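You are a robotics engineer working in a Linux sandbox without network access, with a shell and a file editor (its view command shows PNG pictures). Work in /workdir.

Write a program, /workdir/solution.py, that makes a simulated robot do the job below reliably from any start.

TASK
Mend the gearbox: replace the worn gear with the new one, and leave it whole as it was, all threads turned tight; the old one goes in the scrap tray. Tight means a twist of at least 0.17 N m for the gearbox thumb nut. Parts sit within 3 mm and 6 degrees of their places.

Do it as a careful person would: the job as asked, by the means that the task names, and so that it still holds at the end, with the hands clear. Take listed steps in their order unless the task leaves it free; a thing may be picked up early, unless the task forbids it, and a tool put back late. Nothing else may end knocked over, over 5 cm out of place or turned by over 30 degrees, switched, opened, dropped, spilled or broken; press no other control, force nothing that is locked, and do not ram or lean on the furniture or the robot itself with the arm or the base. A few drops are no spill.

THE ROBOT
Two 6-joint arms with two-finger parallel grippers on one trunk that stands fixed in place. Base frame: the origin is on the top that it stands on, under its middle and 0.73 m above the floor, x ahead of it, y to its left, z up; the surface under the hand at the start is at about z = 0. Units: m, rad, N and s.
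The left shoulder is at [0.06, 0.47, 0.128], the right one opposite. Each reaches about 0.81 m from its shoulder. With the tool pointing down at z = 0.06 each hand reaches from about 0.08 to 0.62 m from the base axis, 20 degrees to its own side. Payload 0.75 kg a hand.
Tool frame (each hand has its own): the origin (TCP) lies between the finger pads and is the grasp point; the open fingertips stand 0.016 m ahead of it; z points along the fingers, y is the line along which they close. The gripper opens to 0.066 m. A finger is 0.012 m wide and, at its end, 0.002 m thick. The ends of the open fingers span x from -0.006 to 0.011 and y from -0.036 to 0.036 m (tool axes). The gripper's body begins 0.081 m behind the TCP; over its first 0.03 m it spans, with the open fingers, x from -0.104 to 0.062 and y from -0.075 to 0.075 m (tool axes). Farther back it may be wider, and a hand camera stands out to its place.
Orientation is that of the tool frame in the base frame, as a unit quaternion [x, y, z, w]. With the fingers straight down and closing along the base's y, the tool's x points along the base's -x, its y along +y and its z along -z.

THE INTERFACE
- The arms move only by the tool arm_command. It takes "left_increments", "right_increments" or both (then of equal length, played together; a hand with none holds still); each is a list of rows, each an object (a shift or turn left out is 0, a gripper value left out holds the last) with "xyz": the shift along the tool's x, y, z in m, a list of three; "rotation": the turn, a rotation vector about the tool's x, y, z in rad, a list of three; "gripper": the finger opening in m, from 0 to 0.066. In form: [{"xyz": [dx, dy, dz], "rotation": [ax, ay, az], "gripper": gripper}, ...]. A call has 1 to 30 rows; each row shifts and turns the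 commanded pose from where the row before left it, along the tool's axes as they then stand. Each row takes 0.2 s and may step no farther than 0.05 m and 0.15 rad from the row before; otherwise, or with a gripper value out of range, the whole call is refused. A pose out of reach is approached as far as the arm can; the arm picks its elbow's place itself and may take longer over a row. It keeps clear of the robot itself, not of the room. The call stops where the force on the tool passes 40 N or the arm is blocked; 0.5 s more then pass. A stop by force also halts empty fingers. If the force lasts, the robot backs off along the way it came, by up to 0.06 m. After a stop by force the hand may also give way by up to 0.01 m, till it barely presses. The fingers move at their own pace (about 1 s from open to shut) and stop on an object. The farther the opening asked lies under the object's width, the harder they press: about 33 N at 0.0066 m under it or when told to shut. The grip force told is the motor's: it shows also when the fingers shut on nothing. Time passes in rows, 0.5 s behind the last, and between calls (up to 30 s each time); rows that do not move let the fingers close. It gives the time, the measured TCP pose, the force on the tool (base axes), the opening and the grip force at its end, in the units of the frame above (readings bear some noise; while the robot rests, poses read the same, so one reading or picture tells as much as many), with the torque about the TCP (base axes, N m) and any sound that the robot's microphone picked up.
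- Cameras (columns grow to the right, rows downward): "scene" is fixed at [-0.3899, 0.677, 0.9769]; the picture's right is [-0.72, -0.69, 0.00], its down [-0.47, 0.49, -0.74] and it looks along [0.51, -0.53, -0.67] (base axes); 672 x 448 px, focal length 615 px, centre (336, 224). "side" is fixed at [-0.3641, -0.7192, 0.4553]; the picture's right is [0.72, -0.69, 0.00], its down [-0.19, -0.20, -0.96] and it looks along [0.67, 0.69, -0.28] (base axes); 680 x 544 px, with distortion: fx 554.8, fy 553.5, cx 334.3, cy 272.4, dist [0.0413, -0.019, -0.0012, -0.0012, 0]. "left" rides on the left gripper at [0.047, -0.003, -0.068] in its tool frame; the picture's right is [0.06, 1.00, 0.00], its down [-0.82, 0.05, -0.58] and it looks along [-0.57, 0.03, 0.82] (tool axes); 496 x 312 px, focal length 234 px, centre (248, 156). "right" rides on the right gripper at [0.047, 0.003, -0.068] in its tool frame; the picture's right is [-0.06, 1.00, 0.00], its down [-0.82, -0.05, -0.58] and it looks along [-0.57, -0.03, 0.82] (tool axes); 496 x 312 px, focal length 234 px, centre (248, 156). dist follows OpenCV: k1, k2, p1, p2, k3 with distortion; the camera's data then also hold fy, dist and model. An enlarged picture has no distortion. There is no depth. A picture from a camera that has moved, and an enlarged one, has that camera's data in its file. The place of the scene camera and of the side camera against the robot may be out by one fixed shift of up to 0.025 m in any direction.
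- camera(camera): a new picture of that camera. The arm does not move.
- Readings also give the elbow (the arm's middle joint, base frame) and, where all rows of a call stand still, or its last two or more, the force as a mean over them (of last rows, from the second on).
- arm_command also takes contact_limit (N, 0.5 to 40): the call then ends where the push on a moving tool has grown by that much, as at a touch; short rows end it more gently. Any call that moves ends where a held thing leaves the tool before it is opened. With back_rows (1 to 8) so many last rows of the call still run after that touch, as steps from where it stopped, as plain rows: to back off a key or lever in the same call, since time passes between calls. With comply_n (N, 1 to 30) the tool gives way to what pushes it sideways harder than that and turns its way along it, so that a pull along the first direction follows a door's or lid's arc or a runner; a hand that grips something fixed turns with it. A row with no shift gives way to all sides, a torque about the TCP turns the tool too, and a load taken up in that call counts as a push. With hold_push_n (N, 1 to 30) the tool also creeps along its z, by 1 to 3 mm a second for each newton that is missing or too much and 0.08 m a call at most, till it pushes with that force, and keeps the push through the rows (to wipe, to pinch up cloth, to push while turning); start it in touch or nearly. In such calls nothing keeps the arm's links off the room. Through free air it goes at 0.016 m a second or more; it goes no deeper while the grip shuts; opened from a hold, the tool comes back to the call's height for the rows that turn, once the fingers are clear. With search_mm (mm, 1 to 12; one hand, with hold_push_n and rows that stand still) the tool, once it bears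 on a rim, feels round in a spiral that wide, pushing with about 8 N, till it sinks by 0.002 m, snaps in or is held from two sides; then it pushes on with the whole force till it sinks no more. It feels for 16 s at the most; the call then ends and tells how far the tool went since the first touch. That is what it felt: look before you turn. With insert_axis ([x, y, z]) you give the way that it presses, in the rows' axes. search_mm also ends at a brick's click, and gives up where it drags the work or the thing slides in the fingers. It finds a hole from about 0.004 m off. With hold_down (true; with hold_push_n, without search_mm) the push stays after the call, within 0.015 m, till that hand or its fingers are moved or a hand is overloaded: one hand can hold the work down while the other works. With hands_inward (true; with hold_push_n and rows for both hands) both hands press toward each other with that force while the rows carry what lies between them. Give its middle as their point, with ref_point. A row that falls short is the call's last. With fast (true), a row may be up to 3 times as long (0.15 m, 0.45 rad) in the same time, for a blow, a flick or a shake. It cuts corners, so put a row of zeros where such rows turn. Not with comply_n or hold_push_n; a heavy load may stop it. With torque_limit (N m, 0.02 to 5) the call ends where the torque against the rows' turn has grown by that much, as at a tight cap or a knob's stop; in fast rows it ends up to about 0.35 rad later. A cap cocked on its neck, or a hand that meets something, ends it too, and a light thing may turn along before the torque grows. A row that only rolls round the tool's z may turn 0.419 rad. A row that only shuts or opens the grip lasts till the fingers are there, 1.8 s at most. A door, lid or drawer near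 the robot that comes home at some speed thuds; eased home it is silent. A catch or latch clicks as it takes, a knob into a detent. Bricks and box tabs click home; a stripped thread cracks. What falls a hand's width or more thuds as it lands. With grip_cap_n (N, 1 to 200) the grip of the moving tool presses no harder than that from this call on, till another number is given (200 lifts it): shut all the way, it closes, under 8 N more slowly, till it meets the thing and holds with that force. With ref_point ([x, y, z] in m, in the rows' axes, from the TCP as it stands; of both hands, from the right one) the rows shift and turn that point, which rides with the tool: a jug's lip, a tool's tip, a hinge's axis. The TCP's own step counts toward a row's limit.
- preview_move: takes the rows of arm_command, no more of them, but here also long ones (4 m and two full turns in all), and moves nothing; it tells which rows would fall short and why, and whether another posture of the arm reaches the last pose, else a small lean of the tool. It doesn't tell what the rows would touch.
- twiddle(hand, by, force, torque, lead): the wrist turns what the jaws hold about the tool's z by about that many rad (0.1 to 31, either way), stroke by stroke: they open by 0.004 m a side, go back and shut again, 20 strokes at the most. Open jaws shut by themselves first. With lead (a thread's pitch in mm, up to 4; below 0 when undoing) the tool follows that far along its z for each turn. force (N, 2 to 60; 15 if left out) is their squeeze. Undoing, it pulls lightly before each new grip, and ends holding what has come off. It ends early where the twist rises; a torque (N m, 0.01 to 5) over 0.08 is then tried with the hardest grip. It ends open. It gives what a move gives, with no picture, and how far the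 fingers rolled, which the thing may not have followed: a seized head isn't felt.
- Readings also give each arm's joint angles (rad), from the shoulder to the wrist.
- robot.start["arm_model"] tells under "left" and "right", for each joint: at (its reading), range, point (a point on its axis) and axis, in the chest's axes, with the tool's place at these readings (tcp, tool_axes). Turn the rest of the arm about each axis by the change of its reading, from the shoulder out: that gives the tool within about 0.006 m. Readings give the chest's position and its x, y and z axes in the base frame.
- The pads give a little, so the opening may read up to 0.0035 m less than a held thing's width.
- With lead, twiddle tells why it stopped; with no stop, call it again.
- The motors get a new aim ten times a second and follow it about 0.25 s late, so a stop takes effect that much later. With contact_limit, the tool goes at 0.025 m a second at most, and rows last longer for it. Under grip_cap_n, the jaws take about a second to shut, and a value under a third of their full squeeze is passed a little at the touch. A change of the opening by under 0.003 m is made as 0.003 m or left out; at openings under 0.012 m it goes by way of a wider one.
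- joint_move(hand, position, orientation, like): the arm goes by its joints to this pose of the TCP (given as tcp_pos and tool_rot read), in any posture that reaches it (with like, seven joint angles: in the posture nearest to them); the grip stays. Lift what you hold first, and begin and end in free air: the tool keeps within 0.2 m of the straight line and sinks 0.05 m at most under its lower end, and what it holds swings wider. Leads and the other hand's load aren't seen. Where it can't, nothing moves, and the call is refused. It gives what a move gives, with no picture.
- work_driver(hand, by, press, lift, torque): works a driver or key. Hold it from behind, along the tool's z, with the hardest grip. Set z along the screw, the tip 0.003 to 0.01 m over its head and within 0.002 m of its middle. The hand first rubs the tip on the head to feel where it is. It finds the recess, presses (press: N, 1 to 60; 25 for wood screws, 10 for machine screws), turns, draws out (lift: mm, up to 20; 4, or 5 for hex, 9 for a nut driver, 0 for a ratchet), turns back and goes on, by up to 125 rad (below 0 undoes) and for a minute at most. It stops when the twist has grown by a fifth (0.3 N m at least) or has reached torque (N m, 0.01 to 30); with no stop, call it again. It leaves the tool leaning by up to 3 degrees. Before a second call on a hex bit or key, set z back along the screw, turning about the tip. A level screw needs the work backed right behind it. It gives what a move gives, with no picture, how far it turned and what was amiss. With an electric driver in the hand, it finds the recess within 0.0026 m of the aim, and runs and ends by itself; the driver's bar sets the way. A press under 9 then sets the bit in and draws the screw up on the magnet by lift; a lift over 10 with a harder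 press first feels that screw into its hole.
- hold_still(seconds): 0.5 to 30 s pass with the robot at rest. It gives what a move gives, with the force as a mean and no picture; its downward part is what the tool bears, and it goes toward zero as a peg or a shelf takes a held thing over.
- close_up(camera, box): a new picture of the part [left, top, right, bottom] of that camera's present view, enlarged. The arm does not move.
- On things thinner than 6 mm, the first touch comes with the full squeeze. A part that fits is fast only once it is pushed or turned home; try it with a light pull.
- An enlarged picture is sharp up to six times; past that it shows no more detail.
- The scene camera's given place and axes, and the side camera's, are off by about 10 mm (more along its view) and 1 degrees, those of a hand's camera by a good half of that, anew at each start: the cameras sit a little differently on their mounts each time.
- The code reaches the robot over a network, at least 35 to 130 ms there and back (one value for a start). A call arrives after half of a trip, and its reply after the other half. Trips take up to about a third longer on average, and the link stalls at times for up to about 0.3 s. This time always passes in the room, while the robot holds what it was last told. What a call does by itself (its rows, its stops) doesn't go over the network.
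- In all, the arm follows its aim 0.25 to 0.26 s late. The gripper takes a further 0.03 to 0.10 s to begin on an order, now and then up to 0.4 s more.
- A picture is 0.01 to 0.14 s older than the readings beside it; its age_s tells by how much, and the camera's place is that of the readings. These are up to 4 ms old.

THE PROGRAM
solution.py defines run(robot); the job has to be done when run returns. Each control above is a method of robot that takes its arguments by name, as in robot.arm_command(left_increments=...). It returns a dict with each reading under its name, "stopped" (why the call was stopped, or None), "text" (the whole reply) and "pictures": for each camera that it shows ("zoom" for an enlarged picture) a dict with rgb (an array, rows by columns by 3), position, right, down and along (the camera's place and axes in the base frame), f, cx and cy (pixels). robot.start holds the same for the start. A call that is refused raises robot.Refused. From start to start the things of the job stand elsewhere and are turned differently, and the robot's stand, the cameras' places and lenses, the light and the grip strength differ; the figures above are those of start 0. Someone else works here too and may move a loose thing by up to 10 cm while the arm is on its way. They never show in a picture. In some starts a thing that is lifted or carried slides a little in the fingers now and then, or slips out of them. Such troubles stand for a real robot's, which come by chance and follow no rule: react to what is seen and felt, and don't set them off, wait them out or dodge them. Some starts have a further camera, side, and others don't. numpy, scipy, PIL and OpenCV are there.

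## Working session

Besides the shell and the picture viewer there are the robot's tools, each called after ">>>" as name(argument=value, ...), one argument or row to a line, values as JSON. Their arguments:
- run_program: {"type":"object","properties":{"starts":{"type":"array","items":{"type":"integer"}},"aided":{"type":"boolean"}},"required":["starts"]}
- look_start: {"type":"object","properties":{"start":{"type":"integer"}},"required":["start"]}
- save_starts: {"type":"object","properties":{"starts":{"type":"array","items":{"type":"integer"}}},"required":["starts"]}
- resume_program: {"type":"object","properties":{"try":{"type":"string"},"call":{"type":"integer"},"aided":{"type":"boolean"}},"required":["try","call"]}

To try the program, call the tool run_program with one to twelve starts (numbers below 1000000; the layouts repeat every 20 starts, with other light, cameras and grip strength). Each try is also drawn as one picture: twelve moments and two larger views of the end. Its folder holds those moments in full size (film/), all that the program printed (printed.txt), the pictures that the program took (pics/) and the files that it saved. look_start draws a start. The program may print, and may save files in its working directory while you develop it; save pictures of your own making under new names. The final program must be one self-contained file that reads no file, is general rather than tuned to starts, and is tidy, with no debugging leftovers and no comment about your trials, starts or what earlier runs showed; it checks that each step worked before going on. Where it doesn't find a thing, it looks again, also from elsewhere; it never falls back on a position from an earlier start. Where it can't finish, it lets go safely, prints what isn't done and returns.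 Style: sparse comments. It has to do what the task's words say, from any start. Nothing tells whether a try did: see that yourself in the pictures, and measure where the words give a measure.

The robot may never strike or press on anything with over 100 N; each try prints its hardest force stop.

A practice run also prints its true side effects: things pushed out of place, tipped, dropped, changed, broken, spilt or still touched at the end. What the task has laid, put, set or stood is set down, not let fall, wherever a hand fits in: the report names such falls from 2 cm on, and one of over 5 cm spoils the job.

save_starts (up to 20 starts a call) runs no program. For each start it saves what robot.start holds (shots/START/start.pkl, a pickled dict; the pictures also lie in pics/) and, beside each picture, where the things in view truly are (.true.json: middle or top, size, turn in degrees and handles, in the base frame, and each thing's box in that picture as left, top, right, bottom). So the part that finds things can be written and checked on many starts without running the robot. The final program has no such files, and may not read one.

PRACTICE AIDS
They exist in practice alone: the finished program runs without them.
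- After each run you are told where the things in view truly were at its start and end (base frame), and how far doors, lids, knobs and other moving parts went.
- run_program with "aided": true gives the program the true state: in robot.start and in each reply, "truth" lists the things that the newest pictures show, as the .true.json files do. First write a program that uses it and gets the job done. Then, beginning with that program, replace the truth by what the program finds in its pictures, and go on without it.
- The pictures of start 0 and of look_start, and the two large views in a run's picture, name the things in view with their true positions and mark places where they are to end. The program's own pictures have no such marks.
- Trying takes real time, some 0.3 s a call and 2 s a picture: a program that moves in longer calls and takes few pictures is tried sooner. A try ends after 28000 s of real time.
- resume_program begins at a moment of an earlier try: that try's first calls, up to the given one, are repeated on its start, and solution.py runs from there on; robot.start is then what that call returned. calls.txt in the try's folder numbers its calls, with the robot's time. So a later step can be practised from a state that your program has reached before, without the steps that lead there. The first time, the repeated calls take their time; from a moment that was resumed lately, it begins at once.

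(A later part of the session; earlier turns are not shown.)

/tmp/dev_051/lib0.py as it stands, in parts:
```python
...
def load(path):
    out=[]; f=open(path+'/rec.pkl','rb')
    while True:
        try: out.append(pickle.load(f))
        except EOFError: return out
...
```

```bash
cd /workdir; cat dev/arm.py; ls runs/051_start413/pics | tr '\n' ' '
```

```text
from vis import *
from devlog import note
from scipy.linalg import block_diag
#<
JOINTS = [0, 1, 3, 4, 5, 6]
PLAY = np.array([3, 17.5, 8.5, 4, 5, 3.5]) * 1e-3
LEVERS = np.array([0.3, 0.3, 0.2, 0.1, 0.1, 0.01])
STRETCH = 0.6
UP = np.array([0, 0, 1.0])


class Trouble(Exception):
    """A step went wrong and may be tried again."""


def downward(yaw):
    """Fingers down; the hand camera looks toward the heading yaw."""
    return turn([0, 0, yaw]) @ np.diag([-1.0, 1, -1])


def miss(A, B):
    """Shift and turn from pose A to pose B, in the outer axes."""
    return np.r_[B[:3, 3] - A[:3, 3], Rotation.from_matrix(B[:3, :3] @ A[:3, :3].T).as_rotvec()]


def shifted(T, x):
    return pose(T[:3, 3] + x[:3], turn(x[3:]) @ T[:3, :3] if len(x) > 3 else T[:3, :3])


def raised(T, by):
    return shifted(T, UP * by)


def hand_points(opening, pitch=0.003):
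    """Points on the outside of the fingers, the camera and the gripper's body, in the tool frame."""
    fingers = [(x, side * (opening / 2 + 0.002 + 0.385 * h), 0.0145 - h) for h in np.arange(0, 0.09, pitch)
               for x in (-0.003 - 0.31 * h, 0.002, 0.008 + 0.22 * h) for side in (-1, 1)]
    camera = [(x, y, -0.05) for x in (0.03, 0.055, 0.08) for y in (-0.025, 0, 0.025)]
    body = [(x, y, -0.081) for x in (-0.104, -0.02, 0.062) for y in (-0.075, 0, 0.075)]
    return np.array(fingers + camera + body)


class Chain:
    def __init__(self, model, chest):
        self.tool = chest @ pose(model["tcp"], Rotation.from_matrix(np.array(model["tool_axes"]).T).as_matrix())
        axes = np.array(model["axis"])[JOINTS] @ chest[:3, :3].T
        self.sense = np.r_[np.ones(5), -np.sign(axes[5] @ self.tool[:3, 2])]
        self.axes = axes * (self.sense / np.linalg.norm(axes, axis=1))[:, None]
        self.zero = np.array(model["at"])[JOINTS] * self.sense
        self.range = np.array(model["range"])[JOINTS]
        self.points = apply(chest, np.array(model["point"])[JOINTS])

    def forward(self, q):
        T, points, axes = np.eye(4), [], []
        for point, axis, R in zip(self.points, self.axes, turn(self.axes * (q - self.zero)[:, None])):
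            points.append(apply(T, point))
            axes.append(T[:3, :3] @ axis)
            T = T @ pose(point - R @ point, R)
        T = T @ self.tool
        return T, np.vstack([np.cross(axes, T[:3, 3] - np.array(points)).T, np.array(axes).T])

    def solve(self, goal, q):
        for _ in range(40):
            T, J = self.forward(q)
            e = miss(T, goal)
            if np.abs(e).max() < 1e-6:
                break
            dq = np.linalg.solve(J.T @ J + 1e-5 * np.eye(6), J.T @ e)
            q = np.clip(q + dq / max(1, np.abs(dq).max() / 0.3), self.range[:, 0] + 0.03, self.range[:, 1] - 0.03)
        return q


class Friction:
    """Learns where each joint's aim rests, and how far it has to lead before the joint slides."""

    def __init__(self):
        self.rest, self.play = np.zeros(6), PLAY.copy()
        self.cov = np.tile(np.diag([4e-3, 1.2e-3]) ** 2, (6, 1, 1))

    def doubt(self, amount):
        self.cov[:, 0, 0] += np.square(amount)

    def learn(self, way, lag, travel):
        self.doubt(8e-4 + 0.01 * np.minimum(travel, 0.5) + 0.02 * min(travel @ LEVERS, 0.2))
        self.cov[:, 1, 1] += 1.3e-4 ** 2
        for j in np.flatnonzero(way):
            h = np.array([1, way[j]])
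            gain = self.cov[j] @ h / (h @ self.cov[j] @ h + (1.4e-3 + 0.03 * min(travel[j], 0.05)) ** 2)
            change = gain * (lag[j] - self.rest[j] - way[j] * self.play[j])
            self.rest[j] += change[0]
            self.play[j] = np.clip(self.play[j] + change[1], 0.5 * PLAY[j], 2 * PLAY[j])
            self.cov[j] -= np.outer(gain, h @ self.cov[j])


class Arm:
    """One arm. Poses given to it and told by it are true ones, in the base frame."""

    def __init__(self, robot, side):
        self.robot, self.side = robot, side
        start = robot.start
        self.chain = Chain(start["arm_model"][side], pose(start["chest position"], np.array(start["chest axes"]).T))
        self.shoulder = self.chain.points[1]
        self.friction, self.bias = Friction(), np.zeros(12)
        self.take(start)
        self.aim = self.q.copy()
        self.lens = View(start["pictures"][side])
        self.told_mount = inv(self.lens.told) @ self.reading
        self.fingers, self.mount, self.sureness = self.told_mount, self.told_mount, 0
        self.last_look, self.rolled, self.parked = self.q, False, False

    def see_fingers(self):
        """Sees where the fingers truly are before the hand's camera."""
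        shots = []
        for width in (0.03, 0.066):
            self.grip(width)
            shots.append((self.picture(), self.width))
        X, share = find_fingers(shots, self.told_mount)
        note("FINGERS", self.side, round(share, 2), np.round(gap(self.told_mount, X)[:3] * 1e3, 1))
        if share > self.sureness:
            if not self.sureness or np.linalg.norm(gap(self.fingers, X)[:3]) > 2 * MM:
                self.fingers = self.mount = X
            self.sureness = share

    def cover(self):
        return finger_cover(self.fingers, self.width)

    def take(self, reply):
        s = self.side
        self.reply, self.clock = reply, reply["clock"]
        self.width, self.force = reply[s + "_width"], np.array(reply[s + "_contact_force"])
        self.reading = pose(reply[s + "_tcp_pos"], Rotation.from_quat(reply[s + "_tool_rot"]).as_matrix())
        self.q = self.chain.solve(self.reading, np.array(reply[s + "_joint angles"])[JOINTS] * self.chain.sense)

    def error(self, q):
        """How far the hand truly is from its reading."""
        return self.chain.forward(q)[1] @ self.bias[:6] + self.bias[6:]

    def here(self):
        return shifted(self.reading, self.error(self.q))

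    def eye(self):
        return self.here() @ inv(self.mount)

    def heading(self):
        R = self.here()
        return np.arctan2(-R[1, 0], -R[0, 0])

    def slack(self, T, shifts=0):
        """How much farther the arm could stretch with the hand at T, or at each of many shifts from there."""
        wrist = apply(shifted(T, -self.error(self.q)), apply(inv(self.chain.tool), self.chain.points[4]))
        return STRETCH - np.linalg.norm(wrist + shifts - self.shoulder, axis=-1)

    def within_reach(self, T):
        inward = (self.shoulder - T[:3, 3]) * [1, 1, 0]
        return shifted(T, inward / np.linalg.norm(inward) * 1.3 * max(0.003 - self.slack(T), 0))

    def joints_for(self, goal, q=None):
        q = self.q if q is None else q
        for _ in range(2):
            q = self.chain.solve(shifted(goal, -self.error(q)), q)
        return q

    def roll_for(self, goal):
        return self.joints_for(goal, np.r_[self.q[:5], 0])[5]

    def rows(self, aims):
        """Turns joint aims into rows of tool steps."""
        rows, last = [], self.chain.forward(self.aim)[0]
        for q in aims:
            T = self.chain.forward(q)[0]
            x = gap(last, T)
            n = int(max(np.linalg.norm(x[:3]) / 0.049, np.linalg.norm(x[3:]) / 0.149)) + 1
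            for k in range(n):
                xyz = turn(-x[3:] * k / n) @ x[:3] / n
                rows.append({"xyz": np.round(xyz, 6).tolist(), "rotation": np.round(x[3:] / n, 6).tolist()})
            last = T
        self.aim = np.array(aims[-1])
        return rows

    def roll_rows(self, by, most=0.41):
        """Rows that turn the wrist by so much, anticlockwise seen from behind the hand."""
        n = int(abs(by) / most) + 1
        self.aim[5] += by
        return [{"rotation": [0, 0, -by / n]} for _ in range(n)]

    def roll_to(self, angle, width=None, pace=0.41, **options):
        """Sets the fingers, then turns the wrist. Tells whether it got there without a stop on torque."""
        grip = [] if width is None else [{"gripper": float(width)}]
        return self.play(grip + self.roll_rows(angle - self.aim[5], pace), **options)

    def play(self, rows, **options):
        self.parked = False
        for i in range(0, len(rows), 30):
            try:
                self.take(self.robot.arm_command(**{self.side + "_increments": rows[i:i + 30]}, **options))
            except self.robot.Refused as refusal:
                self.aim = self.q + self.friction.rest
                raise Trouble(str(refusal))
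            why = self.reply["stopped"]
            if why:
                note("    STOP", self.clock, why)
                self.aim = self.q.copy()
                self.friction.rest[:] = 0
                self.friction.doubt(0.004 + PLAY)
                if options and "torque" in why:
                    return False
                raise Trouble(why.split(";")[0])
        return True

    def follow(self, path, width=None, free=True):
        """Leads the joints along a path, taking up each one's friction play, and then eases off."""
        friction = self.friction
        aims, last, way, run = [], self.q, np.zeros(6), np.zeros(6)
        for q in path:
            going = np.abs(q - last) > 5e-4
            run = np.where(going & (np.sign(q - last) != way), 0, run) + going * np.abs(q - last)
            way = np.where(going, np.sign(q - last), way)
            last = np.where(going, q, last)
            aims.append(last + friction.rest + way * friction.play)
        rows = self.rows(aims + [aims[-1], last + friction.rest])
        if width is not None:
            rows[0]["gripper"] = float(width)
        self.play(rows)
        note("    went", self.clock, len(rows), np.round((last - path[0]) * 1e3, 1), "short", np.round((last - self.q) * 1e3, 1), "rest", np.round(friction.rest * 1e3, 1), "play", np.round(friction.play * 1e3, 1))
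        if free:
            friction.learn(way, aims[-1] - self.q, run)

    def line(self, goal, pace=0.03, start=None, q=None):
        """Joint path of a straight move that starts and ends softly."""
        A = self.here() if start is None else start
        q = self.q if q is None else q
        x = miss(A, goal)
        a, b = miss(self.chain.forward(q)[0], A), self.error(self.joints_for(goal, q))
        n = int(np.ceil(1.25 * max(np.linalg.norm(x[:3]) / pace, np.linalg.norm(x[3:]) / 0.14, 1e-6)))
        path = []
        for t in np.arange(1, n + 1) / n:
            t = 0.3 * t + 0.7 * t * t * (3 - 2 * t)
            T = shifted(shifted(A, t * x), -(a + t * (b - a)))
            last, q = q, self.chain.solve(T, q)
            if np.abs(miss(self.chain.forward(q)[0], T)).max() > 0.01 or np.abs(q - last).max() > 0.5:
                raise Trouble("the arm can't go that way")
            path.append(q)
        return path

    def move(self, *goals, pace=0.03, **options):
        path, start = [], None
        for goal in goals:
            if self.slack(goal) < -0.005:
                raise Trouble("a place is out of reach")
            path += self.line(goal, pace, start, path[-1] if path else None)
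            start = goal
        self.follow(path, **options)

    def settle(self, goal, point=(0, 0, 0), side=0.4 * MM, height=1.2 * MM, lean=0.5 * DEG):
        """Creeps until a point of the tool is at its place, moving as few joints as possible."""
        goal, lever = goal @ pose(point), goal[:3, :3] @ point
        scale = 1 / np.array([side, side, height, lean, lean, lean])
        for attempt in range(14):
            e = miss(self.here() @ pose(point), goal) * scale
            note("    settle", self.side, np.round(e / scale / ([MM] * 3 + [DEG] * 3), 1))
            if max(np.hypot(e[0], e[1]), abs(e[2]), np.hypot(e[3], e[4]), abs(e[5])) < 1 + 0.02 * attempt ** 2:
                return
            J = self.chain.forward(self.q)[1]
            J = np.vstack([J[:3] + np.cross(J[3:].T, lever).T, J[3:]]) * scale[:, None]
            options = []
            for code in range(1, 64):
                used = (code >> np.arange(6)) & 1 > 0
                dq = np.zeros(6)
                dq[used] = np.linalg.lstsq(J[:, used], e, rcond=None)[0]
                options.append((((J @ dq - e) ** 2).sum() + ((J * 8e-4)[:, used] ** 2).sum(), code, dq))
            dq = min(options)[2]
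            self.follow([self.q + dq / max(1, np.abs(dq).max() / 0.1)])
        raise Trouble("the hand does not get to its place")

    def grip(self, width):
        self.play([{"gripper": float(width)}])

    def picture(self):
        return View(self.robot.camera(camera=self.side)["pictures"][self.side])

    def close_up(self, point, zoom):
        """An enlarged picture round a point of the camera's frame."""
        half = self.lens.size / 2 / min(zoom, 6)
        middle = np.clip(self.lens.project(point), half, self.lens.size - half)
        box = [int(round(b)) for b in np.r_[middle - half, middle + half]]
        return View(self.robot.close_up(camera=self.side, box=box)["pictures"]["zoom"])


class Survey:
    """A Kalman filter for the gearbox's place, each arm's reading error and its camera's mount."""

    def __init__(self, arms):
        self.case, self.arms = None, arms
        one = [np.eye(6) * 0.012 ** 2, spread(6, 6, 5, 2.5, 2.5, 2.5), spread(2.5, 1.2, 0.05, 0.4, 0.4, 0.02)]
        self.cov = block_diag(np.zeros((3, 3)), *one, *one)

    def restart(self, case):
        self.case = case
        self.cov[:3], self.cov[:, :3] = 0, 0
        self.stir(12 * MM, 2.5 * DEG)

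    def stir(self, shift, twist):
        self.cov[:3, :3] += np.diag([shift, shift, twist]) ** 2

    def slot(self, arm):
        return 3 + 18 * self.arms.index(arm)

    def doubt(self, arm, cov):
        i = self.slot(arm) + 6
        self.cov[i:i + 6, i:i + 6] += cov

    def effect(self, arm):
        """How the state's errors show in the hand's pose as seen against the gearbox."""
        T, J = arm.here(), arm.chain.forward(arm.q)[1]
        d, i = T[:3, 3] - self.case[:3, 3], self.slot(arm)
        H = np.zeros((6, len(self.cov)))
        H[[0, 1, 5, 0, 1], [0, 1, 2, 2, 2]] = -1, -1, -1, d[1], -d[0]
        H[:, i:i + 18] = np.c_[J, np.eye(6), -np.kron(np.eye(2), T[:3, :3])]
        return H

    def expect(self, arm):
        """The gearbox's pose in the camera's frame, and its covariance."""
        travel = np.abs(arm.q - arm.last_look) @ LEVERS
        arm.last_look = arm.q
        self.doubt(arm, spread(1, 1, 1, .35, .35, .35) * (0.02 + travel / 0.1))
        T, H = arm.here(), self.effect(arm)
        H = np.kron(np.eye(2), T[:3, :3].T) @ H
        return arm.mount @ inv(T) @ self.case, moved(H @ self.cov @ H.T, inv(T) @ self.case)

    def learn(self, arm, X, cov):
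        T, H = self.case @ inv(X) @ arm.mount, self.effect(arm)
        A = np.kron(np.eye(2), T[:3, :3])
        noise = A @ moved(cov, inv(self.case) @ T) @ A.T + spread(.1, .1, .1, .05, .05, .05)
        gain = self.cov @ H.T @ np.linalg.inv(H @ self.cov @ H.T + noise)
        x = gain @ miss(arm.here(), T)
        self.cov -= gain @ H @ self.cov
        self.cov = (self.cov + self.cov.T) / 2
        self.case = shifted(self.case, np.array([x[0], x[1], 0, 0, 0, x[2]]))
        for each in self.arms:
            i = self.slot(each)
            each.bias = each.bias + x[i:i + 12]
            each.mount = each.mount @ step(x[i + 12:i + 18])
000_left.json 000_left.png 000_right.json 000_right.png 000_scene.json 000_scene.png 000_side.json 000_side.png 002_left.json 002_left.png 004_left.json 004_left.png 006_right.json 006_right.png 009_right.json 009_right.png 010_scene.json 010_scene.png 014_right.json 014_right.png 015_right.json 015_right.png 017_scene.json 017_scene.png 021_left.json 021_left.png 022_scene.json 022_scene.png 026_right.json 026_right.png 027_zoom.json 027_zoom.png 031_left.json 031_left.png 034_left.json 034_left.png 036_left.json 036_left.png 040_left.json 040_left.png 056_left.json 056_left.png 066_left.json 066_left.png 075_left.json 075_left.png 078_left.json 078_left.png 085_left.json 085_left.png 087_left.json 087_left.png 090_left.json 090_left.png 094_right.json 094_right.png 096_right.json 096_right.png 099_right.json 099_right.png 102_right.json 102_right.png 110_right.json 110_right.png 116_right.json 116_right.png 125_right.json 125_right.png 131_right.json 131_right.png 136_right.json 136_right.png 139_right.json 139_right.png 142_right.json 142_right.png 144_right.json 144_right.png 146_right.json 146_right.png 153_right.json 153_right.png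 155_right.json 155_right.png 159_right.json 159_right.png 161_right.json 161_right.png 163_right.json 163_right.png 170_zoom.json 170_zoom.png 172_zoom.json 172_zoom.png 175_zoom.json 175_zoom.png 179_left.json 179_left.png 181_left.json 181_left.png 187_left.json 187_left.png 188_left.json 188_left.png 190_left.json 190_left.png 192_left.json 192_left.png 195_zoom.json 195_zoom.png 197_left.json 197_left.png 201_zoom.json 201_zoom.png 203_zoom.json 203_zoom.png 210_right.json 210_right.png 212_right.json 212_right.png 217_right.json 217_right.png 221_zoom.json 221_zoom.png 223_zoom.json 223_zoom.png 230_right.json 230_right.png 231_zoom.json 231_zoom.png 233_right.json 233_right.png 234_zoom.json 234_zoom.png 240_right.json 240_right.png 241_zoom.json 241_zoom.png 246_right.json 246_right.png 248_right.json 248_right.png 256_right.json 256_right.png 258_right.json 258_right.png 270_right.json 270_right.png 276_left.json 276_left.png 278_left.json 278_left.png 286_left.json 286_left.png 289_left.json 289_left.png 296_left.json 296_left.png 299_left.json 299_left.png 310_left.json 310_left.png 318_left.json 318_left.png 328_left.json 328_left.png 351_left.json 351_left.png 356_right.json 356_right.png 358_right.json 358_right.png 366_right.json 366_right.png 369_right.json 369_right.png 377_right.json 377_right.png 380_right.json 380_right.png 385_right.json 385_right.png 387_right.json 387_right.png 390_right.json 390_right.png 395_right.json 395_right.png 397_right.json 397_right.png 400_right.json 400_right.png 405_right.json 405_right.png 407_right.json 407_right.png 410_right.json 410_right.png 415_right.json 415_right.png 417_right.json 417_right.png 419_right.json 419_right.png 424_right.json 424_right.png 427_right.json 427_right.png 431_right.json 431_right.png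 436_right.json 436_right.png 438_right.json 438_right.png 440_right.json 440_right.png 445_right.json 445_right.png 447_right.json 447_right.png 449_right.json 449_right.png 455_right.json 455_right.png 457_right.json 457_right.png 459_right.json 459_right.png 
```

View /workdir/runs/051_start413/film.png

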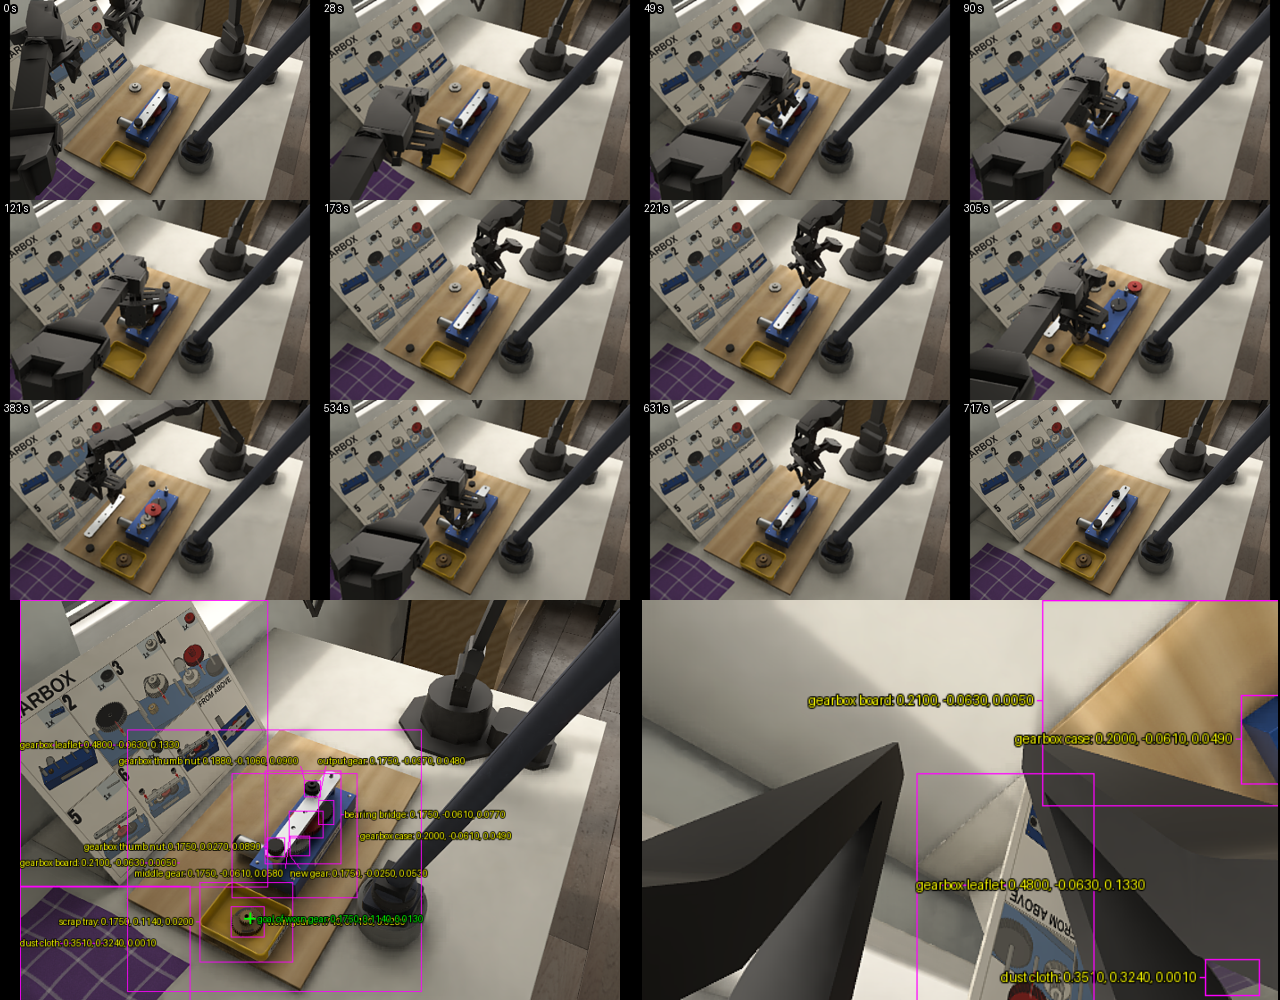

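```bash
cd /workdir; python3 - <<'E'
from PIL import Image, ImageDraw
import json
ns=['356','358','366','369','377','380','385','387','390','395','397','400']
W,H=496,312
S=Image.new('RGB',(W*3,H*4))
for i,n in enumerate(ns):
    im=Image.open(f'runs/051_start413/pics/{n}_right.png').convert('RGB')
    ImageDraw.Draw(im).text((4,4),n,fill=(255,255,0))
    S.paste(im,(i%3*W,i//3*H))
S.save('view/m.png')
print(json.load(open('runs/051_start413/pics/356_right.json')))
E
grep -n camera runs/051_start413/calls.txt | sed -n 60,140p | tr '\n' ';'
```

```text
{'position': [0.2513, -0.2523, 0.1438], 'right': [-0.9952, 0.0973, 0.0165], 'down': [0.0888, 0.8085, 0.5818], 'along': [0.0433, 0.5804, -0.8132], 'f': 233.6, 'cx': 248.0, 'cy': 156.0, 'age_s': 0.036}
239:239 430.2 s camera;247:247 441.6 s camera;250:250 446.5 s camera;256:256 456.2 s camera;259:259 462.3 s camera;269:269 485.1 s camera;276:276 505.3 s camera;285:285 535.5 s camera;308:308 559.2 s camera;312:312 570.0 s camera;314:314 572.8 s camera;322:322 583.8 s camera;325:325 588.6 s camera;332:332 599.7 s camera;335:335 605.5 s camera;340:340 612.3 s camera;342:342 615.2 s camera;345:345 618.7 s camera;350:350 625.5 s camera;352:352 628.5 s camera;354:354 631.0 s camera;359:359 637.9 s camera;361:361 641.0 s camera;364:364 644.4 s camera;369:369 651.3 s camera;371:371 654.3 s camera;373:373 656.8 s camera;378:378 663.8 s camera;380:380 666.9 s camera;384:384 671.6 s camera;389:389 678.4 s camera;391:391 681.5 s camera;393:393 684.0 s camera;398:398 691.0 s camera;400:400 694.1 s camera;402:402 696.6 s camera;407:407 703.4 s camera;409:409 706.4 s camera;411:411 709.0 s camera;
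```

View /workdir/view/m.png

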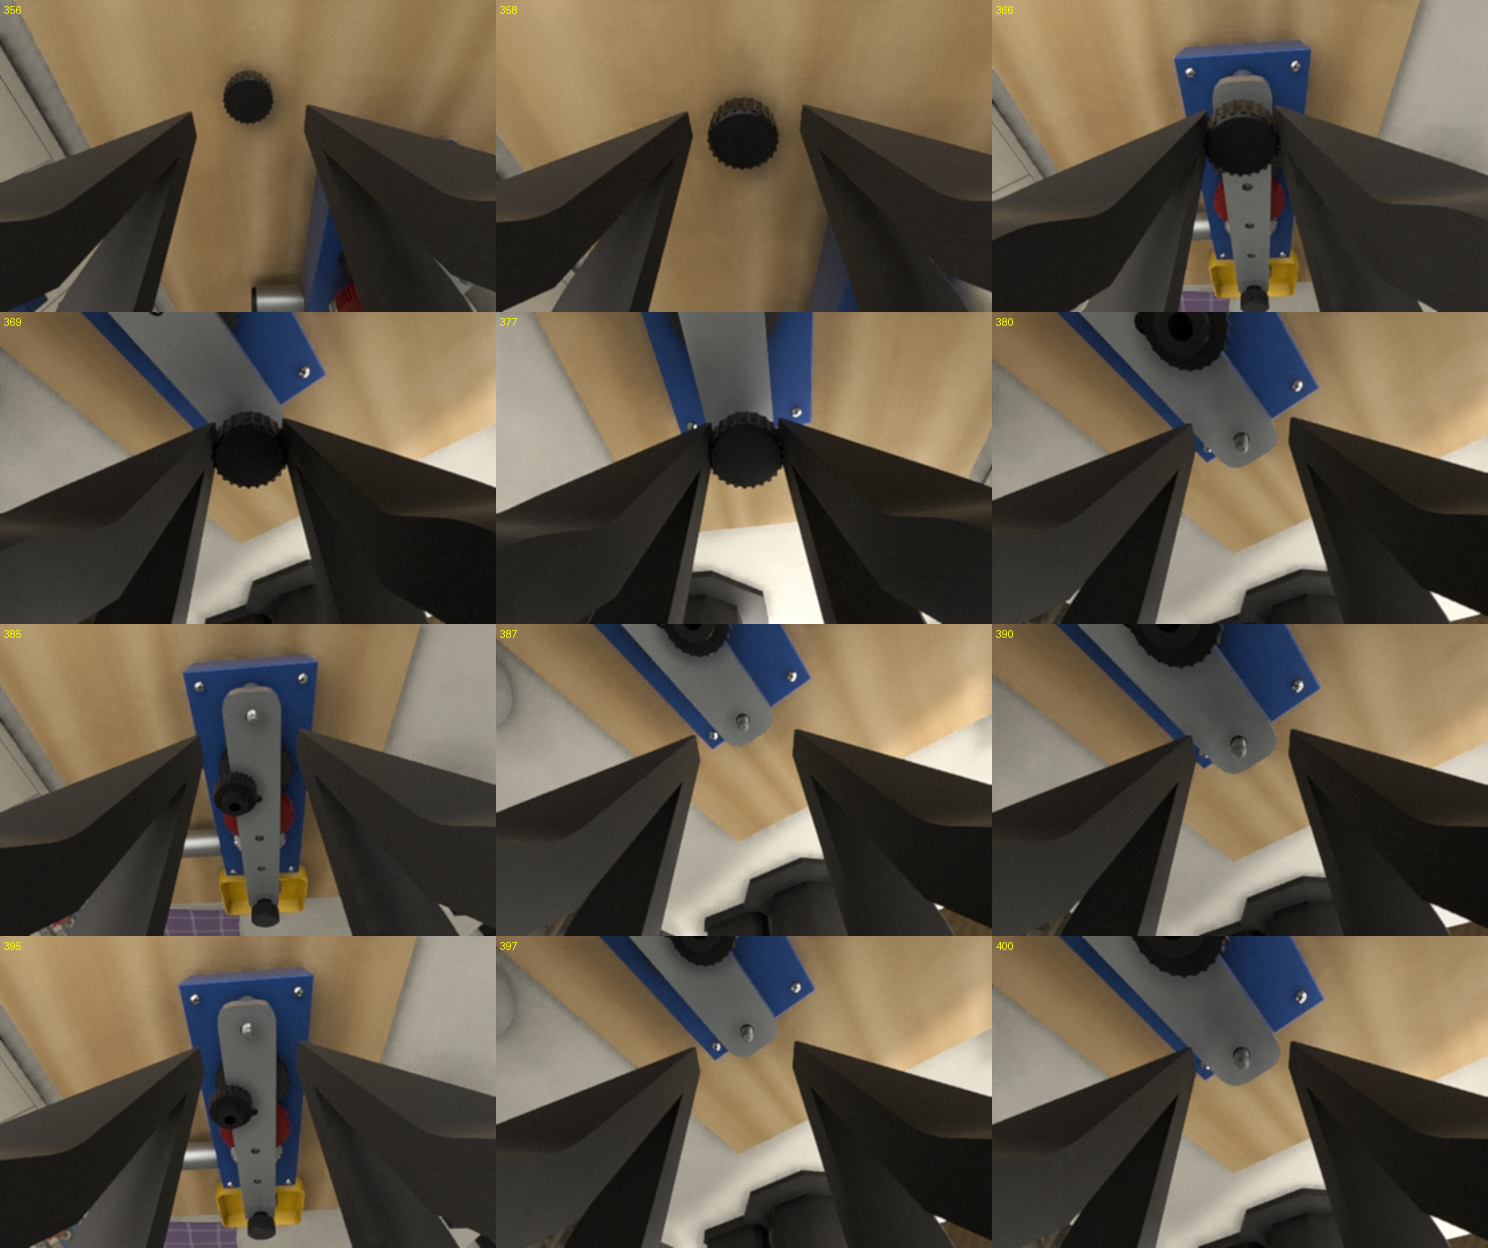

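```bash
cd /workdir; cp solution.py dev/final_051_check.py; cmp solution.py dev/final_051.py && echo same; cat dev/kit.py; python3 - <<'E'
import json
for n in ['366','369','377','380','390']:
    print(n,json.load(open(f'runs/051_start413/pics/{n}_right.json')))
E
sed -n 320,337p runs/051_start413/calls.txt
```

```text
same
from vis import *
#<
# The gearbox's frame: origin on the bench under the middle shaft, y along the row of shafts toward the worn gear.
BOARD = 0.009
STUD, SHAFT = 0.088, 0.036
CASE_TOP, POST_TOP, SHAFT_TOP, BRIDGE_TOP, STUD_TOP = 0.0432, 0.073, 0.078, 0.081, 0.088
SHAFT_LENGTH = SHAFT_TOP - CASE_TOP
THREAD, PITCH = 6.05 * MM, 1 * MM


def patch(x0, x1, y0, y1, z, nx=2, ny=4):
    return np.array([(x, y, z) for x in np.linspace(x0, x1, nx) for y in np.linspace(y0, y1, ny)])


def dots(r, z, n=8):
    return level(circle(r, n), z)


CASE = [Prism(oblong(-.0395, .0395, -.1035, .1035), BOARD, CASE_TOP, 3 * MM, foot=False)]
CASE += [Ring(.0026, .0448, (a * .031, b * .095), 8) for a in (-1, 1) for b in (-1, 1)]
CASE += [Prism(circle(.0069, 32, (0, y)), CASE_TOP, POST_TOP) for y in (-STUD, STUD)]
CASE += [Prism(circle(.003, 16, (0, y)), CASE_TOP, .077, 1.5 * MM, foot=False) for y in (-SHAFT, 0, SHAFT)]
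CASE += [Ring(.002, SHAFT_TOP, (0, y), 10) for y in (-SHAFT, 0, SHAFT)] + [Ring(.0032, .0525, (0, .066), 24)]
MOTOR = Placed(pose((0, .066, .027), turn([0, np.pi / 2, 0])), [Prism(circle(.012, 24), .04, .09, foot=False)])
OUTPUT_GEAR = Prism(circle(.027, 16, (0, -SHAFT)), CASE_TOP, .052, None)
CASE_COLOURS = [("blue", patch(-.033, .033, -.095, .095, CASE_TOP, 2, 8), 0.6),
                ("blue", np.vstack([patch(-.039, .039, -.09, .09, .025, 2, 4),
                                    patch(-.03, .03, -.103, .103, .025, 3, 2)]), 0.6),
                ("blue", patch(-.004, .004, -.07, .07, BRIDGE_TOP, 2, 4), -0.15),
                ("blue", np.vstack([patch(-.056, .056, -.09, .09, .03, 2, 5),
                                    patch(-.03, .03, -.125, .125, .03, 3, 2)]), -0.5),
                ("brown", patch(-.09, .09, -.14, .14, BOARD, 2, 5), 0.2)]
LEAFLET = Placed(pose((.2, 0, 0), turn([0, 35 * DEG, 0])), [Prism(oblong(0, .05, -.26, .26), 0, .35)])
BULK = [CASE[0], OUTPUT_GEAR, Prism(circle(.008, 8, (0, -SHAFT)), CASE_TOP, .062), MOTOR, LEAFLET]
BULK += [Prism(circle(.003, 4, (0, y)), 0, SHAFT_TOP) for y in (-SHAFT, 0, SHAFT)]
BULK += [Prism(circle(r, 8, (0, y)), 0, top) for y in (-STUD, STUD) for r, top in ((.007, POST_TOP), (.003, STUD_TOP))]
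HOLES = [Ring(.0033, .008, (0, y), 12) for y in (-STUD, -SHAFT, 0, SHAFT, STUD)]
BOARD_SPAN = np.array([[-.114, -.2245], [.184, .2245]])
POLE = [Prism(circle(.055, 12), 0, .1), Prism(circle(.03, 12), 0, 1)]


class Part:
    """A loose thing. Its frame lies in the middle of its underside.

    It has to rise by so much to leave its seat, and is held with the TCP at the height grip, where it is width wide.
    """

    def __init__(self, name, solids, colours, seat=None, rise=0.0, grip=0.0, width=0.0,
                 teeth=0, exact=None, rough=None):
        self.name, self.solids, self.colours = name, solids, colours
        self.grip, self.width, self.teeth, self.rise = grip, width, teeth, rise
        self.exact, self.rough = exact or solids, rough or solids
        self.rim = solids[0].xy
        self.radius = np.linalg.norm(self.rim, axis=1).max()
        self.round = np.linalg.norm(self.rim, axis=1).min() > 0.95 * self.radius and len(self.rim) > 16
        self.top = max(s.z1 for s in solids if isinstance(s, Prism))
        self.seat = None if seat is None else pose(seat)
        self.mounted, self.height = seat is not None, 0.0
        self.pose, self.lost, self.fallen, self.tries = None, False, False, 0


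def wheel(count, z, rest):
    """The tooth count and the exact and the rough look of a gear wheel of module 1 mm."""
    root, tip = (count / 2 - 1.3) * MM, (count / 2 + 1.05) * MM
    return [count] + [[Teeth(count, z, root, tip, every=k)] + rest for k in (1, 2)]


def nut(y):
    solids = [Prism(circle(.012, 32), .0064, .0164, 1.5 * MM), Prism(circle(.0068, 32), 0, .0064, 1.5 * MM)]
    colours = [("black", np.vstack([dots(.003, .017, 3), dots(.008, .017)]), 1), ("black", dots(.024, .005, 12), -1)]
    exact = [Prism(circle(.01093, 48), .0158, .017, 1.5 * MM, foot=False), Prism(circle(.0119, 24), .0066, .0158, None)]
    exact += [Teeth(24, z, .01196, .01238, (.27, .11)) for z in (.0066, .0164)]
    return Part("thumb nut", solids, colours, (0, y, BRIDGE_TOP), STUD_TOP - BRIDGE_TOP, .0185, .024, 24, exact)


def bridge():
    solids = [Prism(rounded(.01405, .1, .008), 0, .008, 3 * MM)] + HOLES
    colours = [("grey", patch(-.008, .008, -.092, .092, .008, 2, 8), 1),
               ("grey", patch(-.026, .026, -.09, .09, 0, 2, 6), -0.6),
               ("grey", patch(-.005, .005, -.112, .112, 0, 2, 2), -0.2)]
    return Part("bridge", solids, colours, (0, 0, POST_TOP), STUD_TOP - POST_TOP, .0153, .028)


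def bridge_on_edge():
    solids = [Prism(oblong(-.004, .004, -.096, .096), 0, .028, 3 * MM, foot=False)]
    colours = [("grey", patch(-.002, .002, -.088, .088, .028, 2, 8), 1),
               ("grey", patch(-.03, .03, -.09, .09, 0, 2, 6), -1.2),
               ("grey", patch(-.002, .002, -.112, .112, .028, 2, 2), -0.3)]
    return Part("upright bridge", solids, colours, grip=.0365)


def motor_rests():
    """The poses, in the gearbox's frame, of a bridge with one end on the motor, level across or leaning on the case."""
    level_ones = scatter(np.array([0.075, 0, 0.028]), 0.04, 4 * MM, np.arange(-12, 40, 4) * DEG)
    leaning = scatter(np.array([0.048, 0, 0.036]), 0.04, 4 * MM, np.arange(-4, 16, 4) * DEG)
    rise, roll = pose(R=turn([11 * DEG, 0, 0])), pose(R=turn([0, 38 * DEG, 0]))
    return np.vstack([level_ones @ rise, leaning[np.abs(leaning[:, 0, 3] - 0.048) < 0.006] @ rise @ roll])


def middle_gear():
    rest = [Prism(circle(.008, 24), .019, .029), Ring(.0032, .029, n=16)]
    solids = [Prism(circle(.026, 32), .010, .019, 5 * MM), Prism(circle(.01, 16), 0, .010, None)] + rest
    colours = [("red", np.vstack([dots(.013, .019), dots(.022, .019, 12)]), 1), ("red", dots(.038, .012, 12), -1)]
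    return Part("middle gear", solids, colours, (0, 0, CASE_TOP), SHAFT_LENGTH, .035, .016, *wheel(52, .019, rest))


def first_gear(name, colour):
    bore = Ring(.0032, .019, n=16)
    solids = [Prism(circle(.022, 32), 0, .009, 4 * MM), Prism(circle(.010, 20), .009, .019, 3 * MM), bore]
    colours = [(colour, np.vstack([dots(.0065, .019), dots(.017, .009)]), 0.6), ("dark", dots(.001, .019, 3), 0.4),
               ("dark", dots(.0065, .019), -0.4)]
    rest = [Prism(circle(.011, 20), .009, .019, None), bore]
    return Part(name, solids, colours, (0, SHAFT, CASE_TOP), SHAFT_LENGTH, .0255, .019, *wheel(44, .009, rest))


def scrap_tray():
    solids = [Prism(rounded(.0546, .0421, .0094), .002, .021, 3 * MM)]
    solids += [Prism(rounded(.052, .0395, .007), .0209, .021, 3 * MM, foot=False)]
    colours = [("yellow", patch(-.047, .047, -.035, .035, .018, 5, 4), 1),
               ("yellow", patch(-.066, .066, -.04, .04, .015, 2, 3), -0.5),
               ("yellow", patch(-.05, .05, -.054, .054, .015, 4, 2), -0.5)]
    return Part("scrap tray", solids, colours)


def spot_gearbox(view, eye, shape, cover=None):
    """The gearbox's pose from one picture, and how well it fits. Its front faces the robot."""
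    places = scatter(np.array([0.3, 0, 0]), 0.42, 0.012, np.arange(-84, 90, 12) * DEG)
    fits = [locate(view, shape + [MOTOR], inv(eye) @ T, spread(9, 9, 9, 2, 2, 6), cover)
            for T, score in sweep(view, eye, places, CASE_COLOURS, cover=cover, keep=2) if score > 0.35]
    if not fits:
        return None, 0
    best = max(fits, key=lambda f: f.hits)
    T = eye @ best.X
    middle, origin = apply(T, [0, 0, 0.05]), eye[:3, 3]
    middle = origin + (middle - origin) * (origin[2] - 0.05) / (origin[2] - middle[2])
    return pose((middle[0], middle[1], 0)) @ spin(np.arctan2(T[1, 0], T[0, 0])), best.share
366 {'position': [0.1705, -0.2012, 0.1976], 'right': [-0.9948, 0.0996, 0.0219], 'down': [0.094, 0.8125, 0.5754], 'along': [0.0395, 0.5744, -0.8176], 'f': 233.6, 'cx': 248.0, 'cy': 156.0, 'age_s': 0.045}
369 {'position': [0.2059, -0.1142, 0.1849], 'right': [0.7763, -0.6295, -0.0324], 'down': [-0.4979, -0.6439, 0.5809], 'along': [-0.3866, -0.4348, -0.8133], 'f': 233.6, 'cx': 248.0, 'cy': 156.0, 'age_s': 0.05}
377 {'position': [0.1867, -0.101, 0.1854], 'right': [0.9825, -0.1835, -0.0321], 'down': [-0.1355, -0.8227, 0.5521], 'along': [-0.1278, -0.5381, -0.8331], 'f': 233.6, 'cx': 248.0, 'cy': 156.0, 'age_s': 0.044}
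380 {'position': [0.2089, -0.1121, 0.1801], 'right': [0.7732, -0.6329, -0.0391], 'down': [-0.504, -0.6508, 0.5677], 'along': [-0.3848, -0.4192, -0.8223], 'f': 233.6, 'cx': 248.0, 'cy': 156.0, 'age_s': 0.037}
390 {'position': [0.2078, -0.1153, 0.1755], 'right': [0.7662, -0.6416, -0.0338], 'down': [-0.5045, -0.6334, 0.5867], 'along': [-0.3979, -0.4325, -0.8091], 'f': 233.6, 'cx': 248.0, 'cy': 156.0, 'age_s': 0.037}
320 580.7 s arm_command
321 583.7 s arm_command
322 583.8 s camera
323 586.9 s arm_command
324 588.5 s arm_command
325 588.6 s camera
326 590.2 s arm_command
327 591.5 s arm_command
328 592.7 s arm_command
329 594.5 s arm_command
330 598.3 s arm_command
331 599.6 s arm_command
332 599.7 s camera
333 601.4 s arm_command
334 605.5 s arm_command
335 605.5 s camera
336 607.1 s arm_command
337 609.0 s arm_command
```

```bash
cd /workdir; cat dev/devlog.py dev/build.py dev/resume41.py; grep -h "PULL\|ENTER thumb" runs/04[0-7]*/log.txt 2>/dev/null | head -5; ls runs | wc -l
```

```text
"""Dev only: log, overlays, checkpoints."""
import numpy as np, os, pickle, time, cv2
np.set_printoptions(precision=4,suppress=True,linewidth=200)
FILE='log.txt'; COUNT=[0]; U=np.array([1e-3]*3+[np.pi/180]*3); T0=time.time()
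def note(*a):
    open(FILE,'a').write(' '.join(str(x) for x in a)+'\n')
def truth_of(job,name):
    return [(o['centre'],o.get('tilt')) for o in getattr(job.robot,'truth',[]) if o['name'].endswith(name) and 'centre' in o]
def show(job,kind,view,fit,prior,part=None,colour=None):
    from vis import visible,gap,apply,inv
    from arm import miss
    arm=job.arm; COUNT[0]+=1
    shape=job.gearbox() if part is None else part.exact
    im=cv2.resize(view.rgb[:,:,::-1],None,fx=1.5,fy=1.5,interpolation=cv2.INTER_CUBIC); im=(255*(im/255.)**.7).astype(np.uint8)
    for X,c in((prior,(255,0,255)),(fit.X,(0,255,0))):
        E=visible(view,X,shape,arm.cover())
        for u in (view.project(apply(X,E[:,:3]))+.5)*1.5-.5: cv2.circle(im,tuple(np.round(u*8).astype(int)),7 if X is fit.X else 4,c,-1,cv2.LINE_AA,3)
    name='%03d_%s'%(job.robot.n,kind if part is None else part.name.split()[0])
    cv2.putText(im,name+' %.2f'%fit.share,(4,im.shape[0]-8),0,.6,(0,255,255),2)
    os.makedirs('seen',exist_ok=True); cv2.imwrite('seen/%s.jpg'%name,im)
    pickle.dump(dict(n=job.robot.n,kind=kind,part=part and part.name,prior=prior,X=fit.X,eye=arm.eye(),mount=arm.mount,fingers=arm.fingers,width=arm.width,held=job.held is part,case=job.survey.case,side=arm.side),open('seen/all.pkl','ab'))
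    if part is None:
        s=miss(arm.here(),job.survey.case@inv(fit.X)@arm.mount)
        note(' look',name[:3],arm.side[0],arm.clock,'%.2f'%fit.share,int(fit.hits),'surprise',np.round(s/U,1),'at',np.round((inv(job.survey.case)@arm.here())[:3,3]*1e3,1),'G',np.round(miss(np.eye(4),job.survey.case)[[0,1,5]]/U[[0,1,5]],1),'m',np.round(gap(arm.fingers,arm.mount)/U,1)[[0,1,3,4]])
    else:
        T=arm.eye()@fit.X
        note(' see ',name,arm.side[0],arm.clock,'%.2f'%fit.share,int(fit.hits),'col %.2f'%colour,'moved',np.round(miss(arm.here()@arm.mount.T@np.eye(4) if 0 else inv(arm.mount)@prior,inv(arm.mount)@fit.X)/U,1),'at',np.round(T[:3,3]*1e3,1),'tilt %.1f'%np.degrees(np.arccos(np.clip(T[2,2],-1,1))),truth_of(job,part.name))
class Rec:
    def __init__(s,robot,base=0):
        s._r=robot; s.start=robot.start; s.Refused=robot.Refused; s.n=base; s._f=open('rec.pkl','wb'); pickle.dump(('start',{},robot.start,None),s._f); s.tag=None; s.truth=robot.start.get('truth') or []
    def __getattr__(s,n):
        if n.startswith('__'): raise AttributeError(n)
        f=getattr(s._r,n)
        def g(**k):
            r=f(**k); s.n+=1; pickle.dump((n,k,r,s.n),s._f); s._f.flush()
            if r.get('truth'): s.truth=r['truth']
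            return r
        return g
def checkpoint(job,index,name=''):
    r=job.robot; job.robot=None
    for a in job.arms: a.robot=None
    pickle.dump((job,r.n),open('cp_%s.pkl'%index,'wb'))
    job.robot=r
    for a in job.arms: a.robot=r
    note('=== STEP',index,name,'call',r.n,'clock',max(a.clock for a in job.arms),'real %.0f'%(time.time()-T0))
def restore(robot,path):
    job,n=pickle.load(open(path,'rb'))
    job.robot=Rec(robot,n)
    for a in job.arms: a.robot=job.robot
    return job
"""python3 dev/build.py final|dev"""
import sys,re,ast
if sys.argv[1]=='dev':
    open('/workdir/solution.py','w').write("import sys\nsys.path.insert(0,'/workdir/dev')\nfrom job import *\nimport job\nfrom devlog import Rec\ndef run(robot):\n    job.run(Rec(robot))\n"); sys.exit()
HEAD='''"""Mends the gearbox: nuts, bridge and middle gear off, worn gear to the tray, new gear on, all back and tight.

Things are found by fitting models of their edges to the hand cameras' pictures. The gearbox itself serves as
the reference against which each arm's readings are corrected.
"""
import cv2
import numpy as np
from scipy.linalg import block_diag
from scipy.spatial.transform import Rotation
'''
TITLES={'vis':'Geometry and vision','kit':'The things of the job','arm':'The arms','job':'The job'}
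out=HEAD
for m,title in TITLES.items():
    s=open(f'/workdir/dev/{m}.py').read().split('#<\n',1)[1]
    L=[l for l in s.split('\n') if not re.match(r'\s*(note|show|checkpoint)\(',l)]
    out+='\n\n# ---- '+title+'\n\n'+'\n'.join(L).strip('\n')+'\n'
tree=ast.parse(out)
assert not re.search(r'\b(note|show|checkpoint|devlog|open)\(',out)
for f in ast.walk(tree):
    if isinstance(f,ast.FunctionDef):
        st={n.id for n in ast.walk(f) if isinstance(n,ast.Name) and isinstance(n.ctx,ast.Store)}|{a.arg for a in f.args.args}
        ld={n.id for n in ast.walk(f) if isinstance(n,ast.Name) and isinstance(n.ctx,ast.Load)}
        if st-ld-{'_','self'}: print('unused in',f.name,st-ld-{'_','self'})
names=[n.name for n in ast.walk(tree) if isinstance(n,(ast.FunctionDef,ast.ClassDef))]+[t.id for n in tree.body if isinstance(n,ast.Assign) for x in n.targets for t in ast.walk(x) if isinstance(t,ast.Name)]
print('never used:',[n for n in set(names) if len(re.findall(r'\b%s\b'%n,out))<2])
print('long lines:',[i+1 for i,l in enumerate(out.split('\n')) if len(l)>120], 'lines',out.count('\n'))
open(sys.argv[2] if len(sys.argv)>2 else '/workdir/solution.py','w').write(out)
"""Dev only: goes on from the last drop of a stress run."""
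import sys,traceback,re,pickle,glob; sys.path.insert(0,'/workdir/dev')
from drops import *
def find(run,which=-1):
    log=open('/workdir/runs/%s/log.txt'%run).read().split('\n'); out=[]
    for l in log:
        if l.startswith('=== STEP t'): cp=l.split()[2]
        if l.startswith('DROP'): out.append((cp,float(l.split()[2])))
    cp,clock=out[which]
    f=open('/workdir/runs/%s/rec.pkl'%run,'rb')
    while True:
        r=pickle.load(f)
        if r[0]=='arm_command' and abs(r[2]['clock']-clock)<.01: return cp,r[3],[k for k in r[1] if k.endswith('increments')][0][:-11]
def go(robot,table):
    run,cp,n,side=[t for t in table if abs(t[-1]-robot.start['clock'])<3][0][:4]
    job=restore(robot,'/workdir/runs/%s/cp_%s.pkl'%(run,cp)); job.robot.n=n
    for a in job.arms: a.take(robot.start); a.aim=a.q.copy(); a.friction.rest[:]=0; a.friction.doubt(.004+PLAY)
    a=job.arm=job.arms[side=='right']; a.parked=False
    a.aim=a.q.copy(); job.survey.doubt(a,spread(2,2,2,1,1,1))
    b=job.bridge; b.lost=b.fallen=True; b.mounted=False; b.pose=a.here()@pose((-.018,0,.015),np.diag([-1.,1,-1]))
    t0=truth(job,'case')
    try:
        job.recover(); job.attempt(job.fit if cp.endswith('on') else job.set_aside,(b,))
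    except Exception: print(traceback.format_exc()[-200:])
    print(truth(job,'bridge'),t0,truth(job,'case'))
if __name__=='__main__':
    T=[]
    for s in sys.argv[1:]:
        s,k=(s.split(':')+[-1])[:2]; k=int(k); run=s.replace('_','_start'); cp,n,side=find(run,k)
        clock=[float(l.split()[2]) for l in open('/workdir/runs/%s/log.txt'%run) if l.startswith('DROP')][k]
        T.append((run,cp,n,side,clock))
    print(T)
    open('/workdir/solution.py','w').write("import sys; sys.path.insert(0,'/workdir/dev')\nimport resume41\ndef run(robot): resume41.go(robot,%r)\n"%T)
PULL 3.1 height 6.44 seen 8.58 [ 2.2 -4.3  0. ]
PULL 3.4 height 6.42 seen 10.03 [1.6 3.6 0.3]
PULL 3.6 height 6.43 seen 8.58 [0.9 2.5 0.9]
PULL 4.5 height 6.43 seen 10.35 [ 0.3  2.  -0.3]
PULL 3.5 height 6.44 seen 8.96 [ 0.5  0.5 -0.3]
251
```

```bash
cd /workdir; cat > solution.py <<'E'
import numpy as np
def show(r,tag):
    print(tag,r['clock'],r['right_tcp_pos'],r['right_tool_rot'],r['right_width'],r['right_contact_force'],r['right_moment'])
    for o in r.get('truth') or []:
        if 'nut' in o['name'] or 'bridge' in o['name'] or 'case' in o['name']: print('   ',{k:v for k,v in o.items() if k!='box'})
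def run(robot):
    show(robot.start,'start')
    show(robot.camera(camera='right'),'cam')
    show(robot.camera(camera='scene'),'scene')
E
```

```text
(no output)
```

>>> resume_program(
  try="051_start413",
  call=328,
  aided=true,
)

```text
start 413: the program crashed; ended at 593 s after 1 calls; force stops 0; side effects: gb nut is still touched; picture: runs/052_start413/film.png
truly, at the start (base frame, m): output gear middle [0.175, -0.101, 0.048], turned -90.0 degrees; new gear middle [0.305, -0.162, 0.019], turned -110.0 degrees; middle gear middle [0.175, -0.065, 0.058], turned -90.0 degrees; bearing bridge middle [0.175, -0.065, 0.077], turned -90.0 degrees; gearbox thumb nut middle [0.175, 0.023, 0.089], turned -90.0 degrees; gearbox thumb nut middle [0.175, -0.153, 0.089], turned -90.0 degrees; worn gear middle [0.175, -0.029, 0.053], turned -90.0 degrees; scrap top [0.175, 0.113, 0.013], turned -90.0 degrees; gearbox leaflet middle [0.48, -0.063, 0.133], turned -91.0 degrees; gearbox case middle [0.2, -0.065, 0.049], turned -90.0 degrees; gearbox board middle [0.21, -0.065, 0.005], turned -90.0 degrees; scrap tray middle [0.175, 0.113, 0.02], turned -90.0 degrees; dust cloth middle [0.351, 0.324, 0.001], its own corners [[0.218, 0.46, 0.002], [0.214, 0.2, 0.001], [0.477, 0.193, 0.001], [0.48, 0.453, 0.002]], 100% lying open
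truly, at the end (base frame, m): output gear middle [0.175, -0.097, 0.048], turned -90.0 degrees; new gear middle [0.175, -0.025, 0.053], turned -106.0 degrees; middle gear middle [0.175, -0.061, 0.058], turned -90.0 degrees; bearing bridge middle [0.175, -0.061, 0.077], turned -90.0 degrees; gearbox thumb nut middle [0.175, 0.027, 0.089], turned 34.0 degrees; gearbox thumb nut middle [0.176, -0.149, 0.103], turned 66.0 degrees; worn gear middle [0.174, 0.113, 0.023], turned -91.0 degrees; scrap top [0.175, 0.114, 0.013], turned -90.0 degrees; gearbox case middle [0.2, -0.061, 0.049], turned -90.0 degrees; gearbox board middle [0.21, -0.063, 0.005], turned -90.0 degrees; dust cloth middle [0.351, 0.324, 0.001], its own corners [[0.218, 0.46, 0.002], [0.214, 0.2, 0.001], [0.477, 0.193, 0.001], [0.48, 0.453, 0.002]], 100% lying open; scrap tray middle [0.175, 0.114, 0.02], turned -90.0 degrees; gearbox leaflet middle [0.48, -0.063, 0.133], turned -91.0 degrees
start 592.7 [0.1739, -0.1508, 0.1164] [0.89, 0.455, -0.013, -0.011] 0.0229 [-1.7, -3.1, -2.1] [0.16, -0.03, 0.0]
    {'name': 'bearing bridge', 'centre': [0.175, -0.061, 0.077], 'size': [0.2, 0.028, 0.008], 'yaw': -90.0, 'tilt': 0, 'foot_top_z': [0.073, 0.081]}
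    {'name': 'gearbox thumb nut', 'centre': [0.175, 0.027, 0.089], 'size': [0.024, 0.024, 0.017], 'yaw': 34.0, 'tilt': 0, 'foot_top_z': [0.081, 0.098]}
    {'name': 'gearbox thumb nut', 'centre': [0.176, -0.149, 0.103], 'size': [0.024, 0.024, 0.017], 'yaw': 66.0, 'tilt': 1, 'foot_top_z': [0.094, 0.112]}
    {'name': 'gearbox case', 'centre': [0.2, -0.061, 0.049], 'size': [0.208, 0.13, 0.079], 'yaw': -90.0, 'tilt': 0, 'foot_top_z': [0.009, 0.088]}
Traceback (most recent call last):
  File "solution.py", line 8, in run
    show(robot.camera(camera='right'),'cam')
    ~~~~^^^^^^^^^^^^^^^^^^^^^^^^^^^^^^^^^^^^
  File "solution.py", line 3, in show
    print(tag,r['clock'],r['right_tcp_pos'],r['right_tool_rot'],r['right_width'],r['right_contact_force'],r['right_moment'])
              ~^^^^^^^^^
KeyError: 'clock'
```

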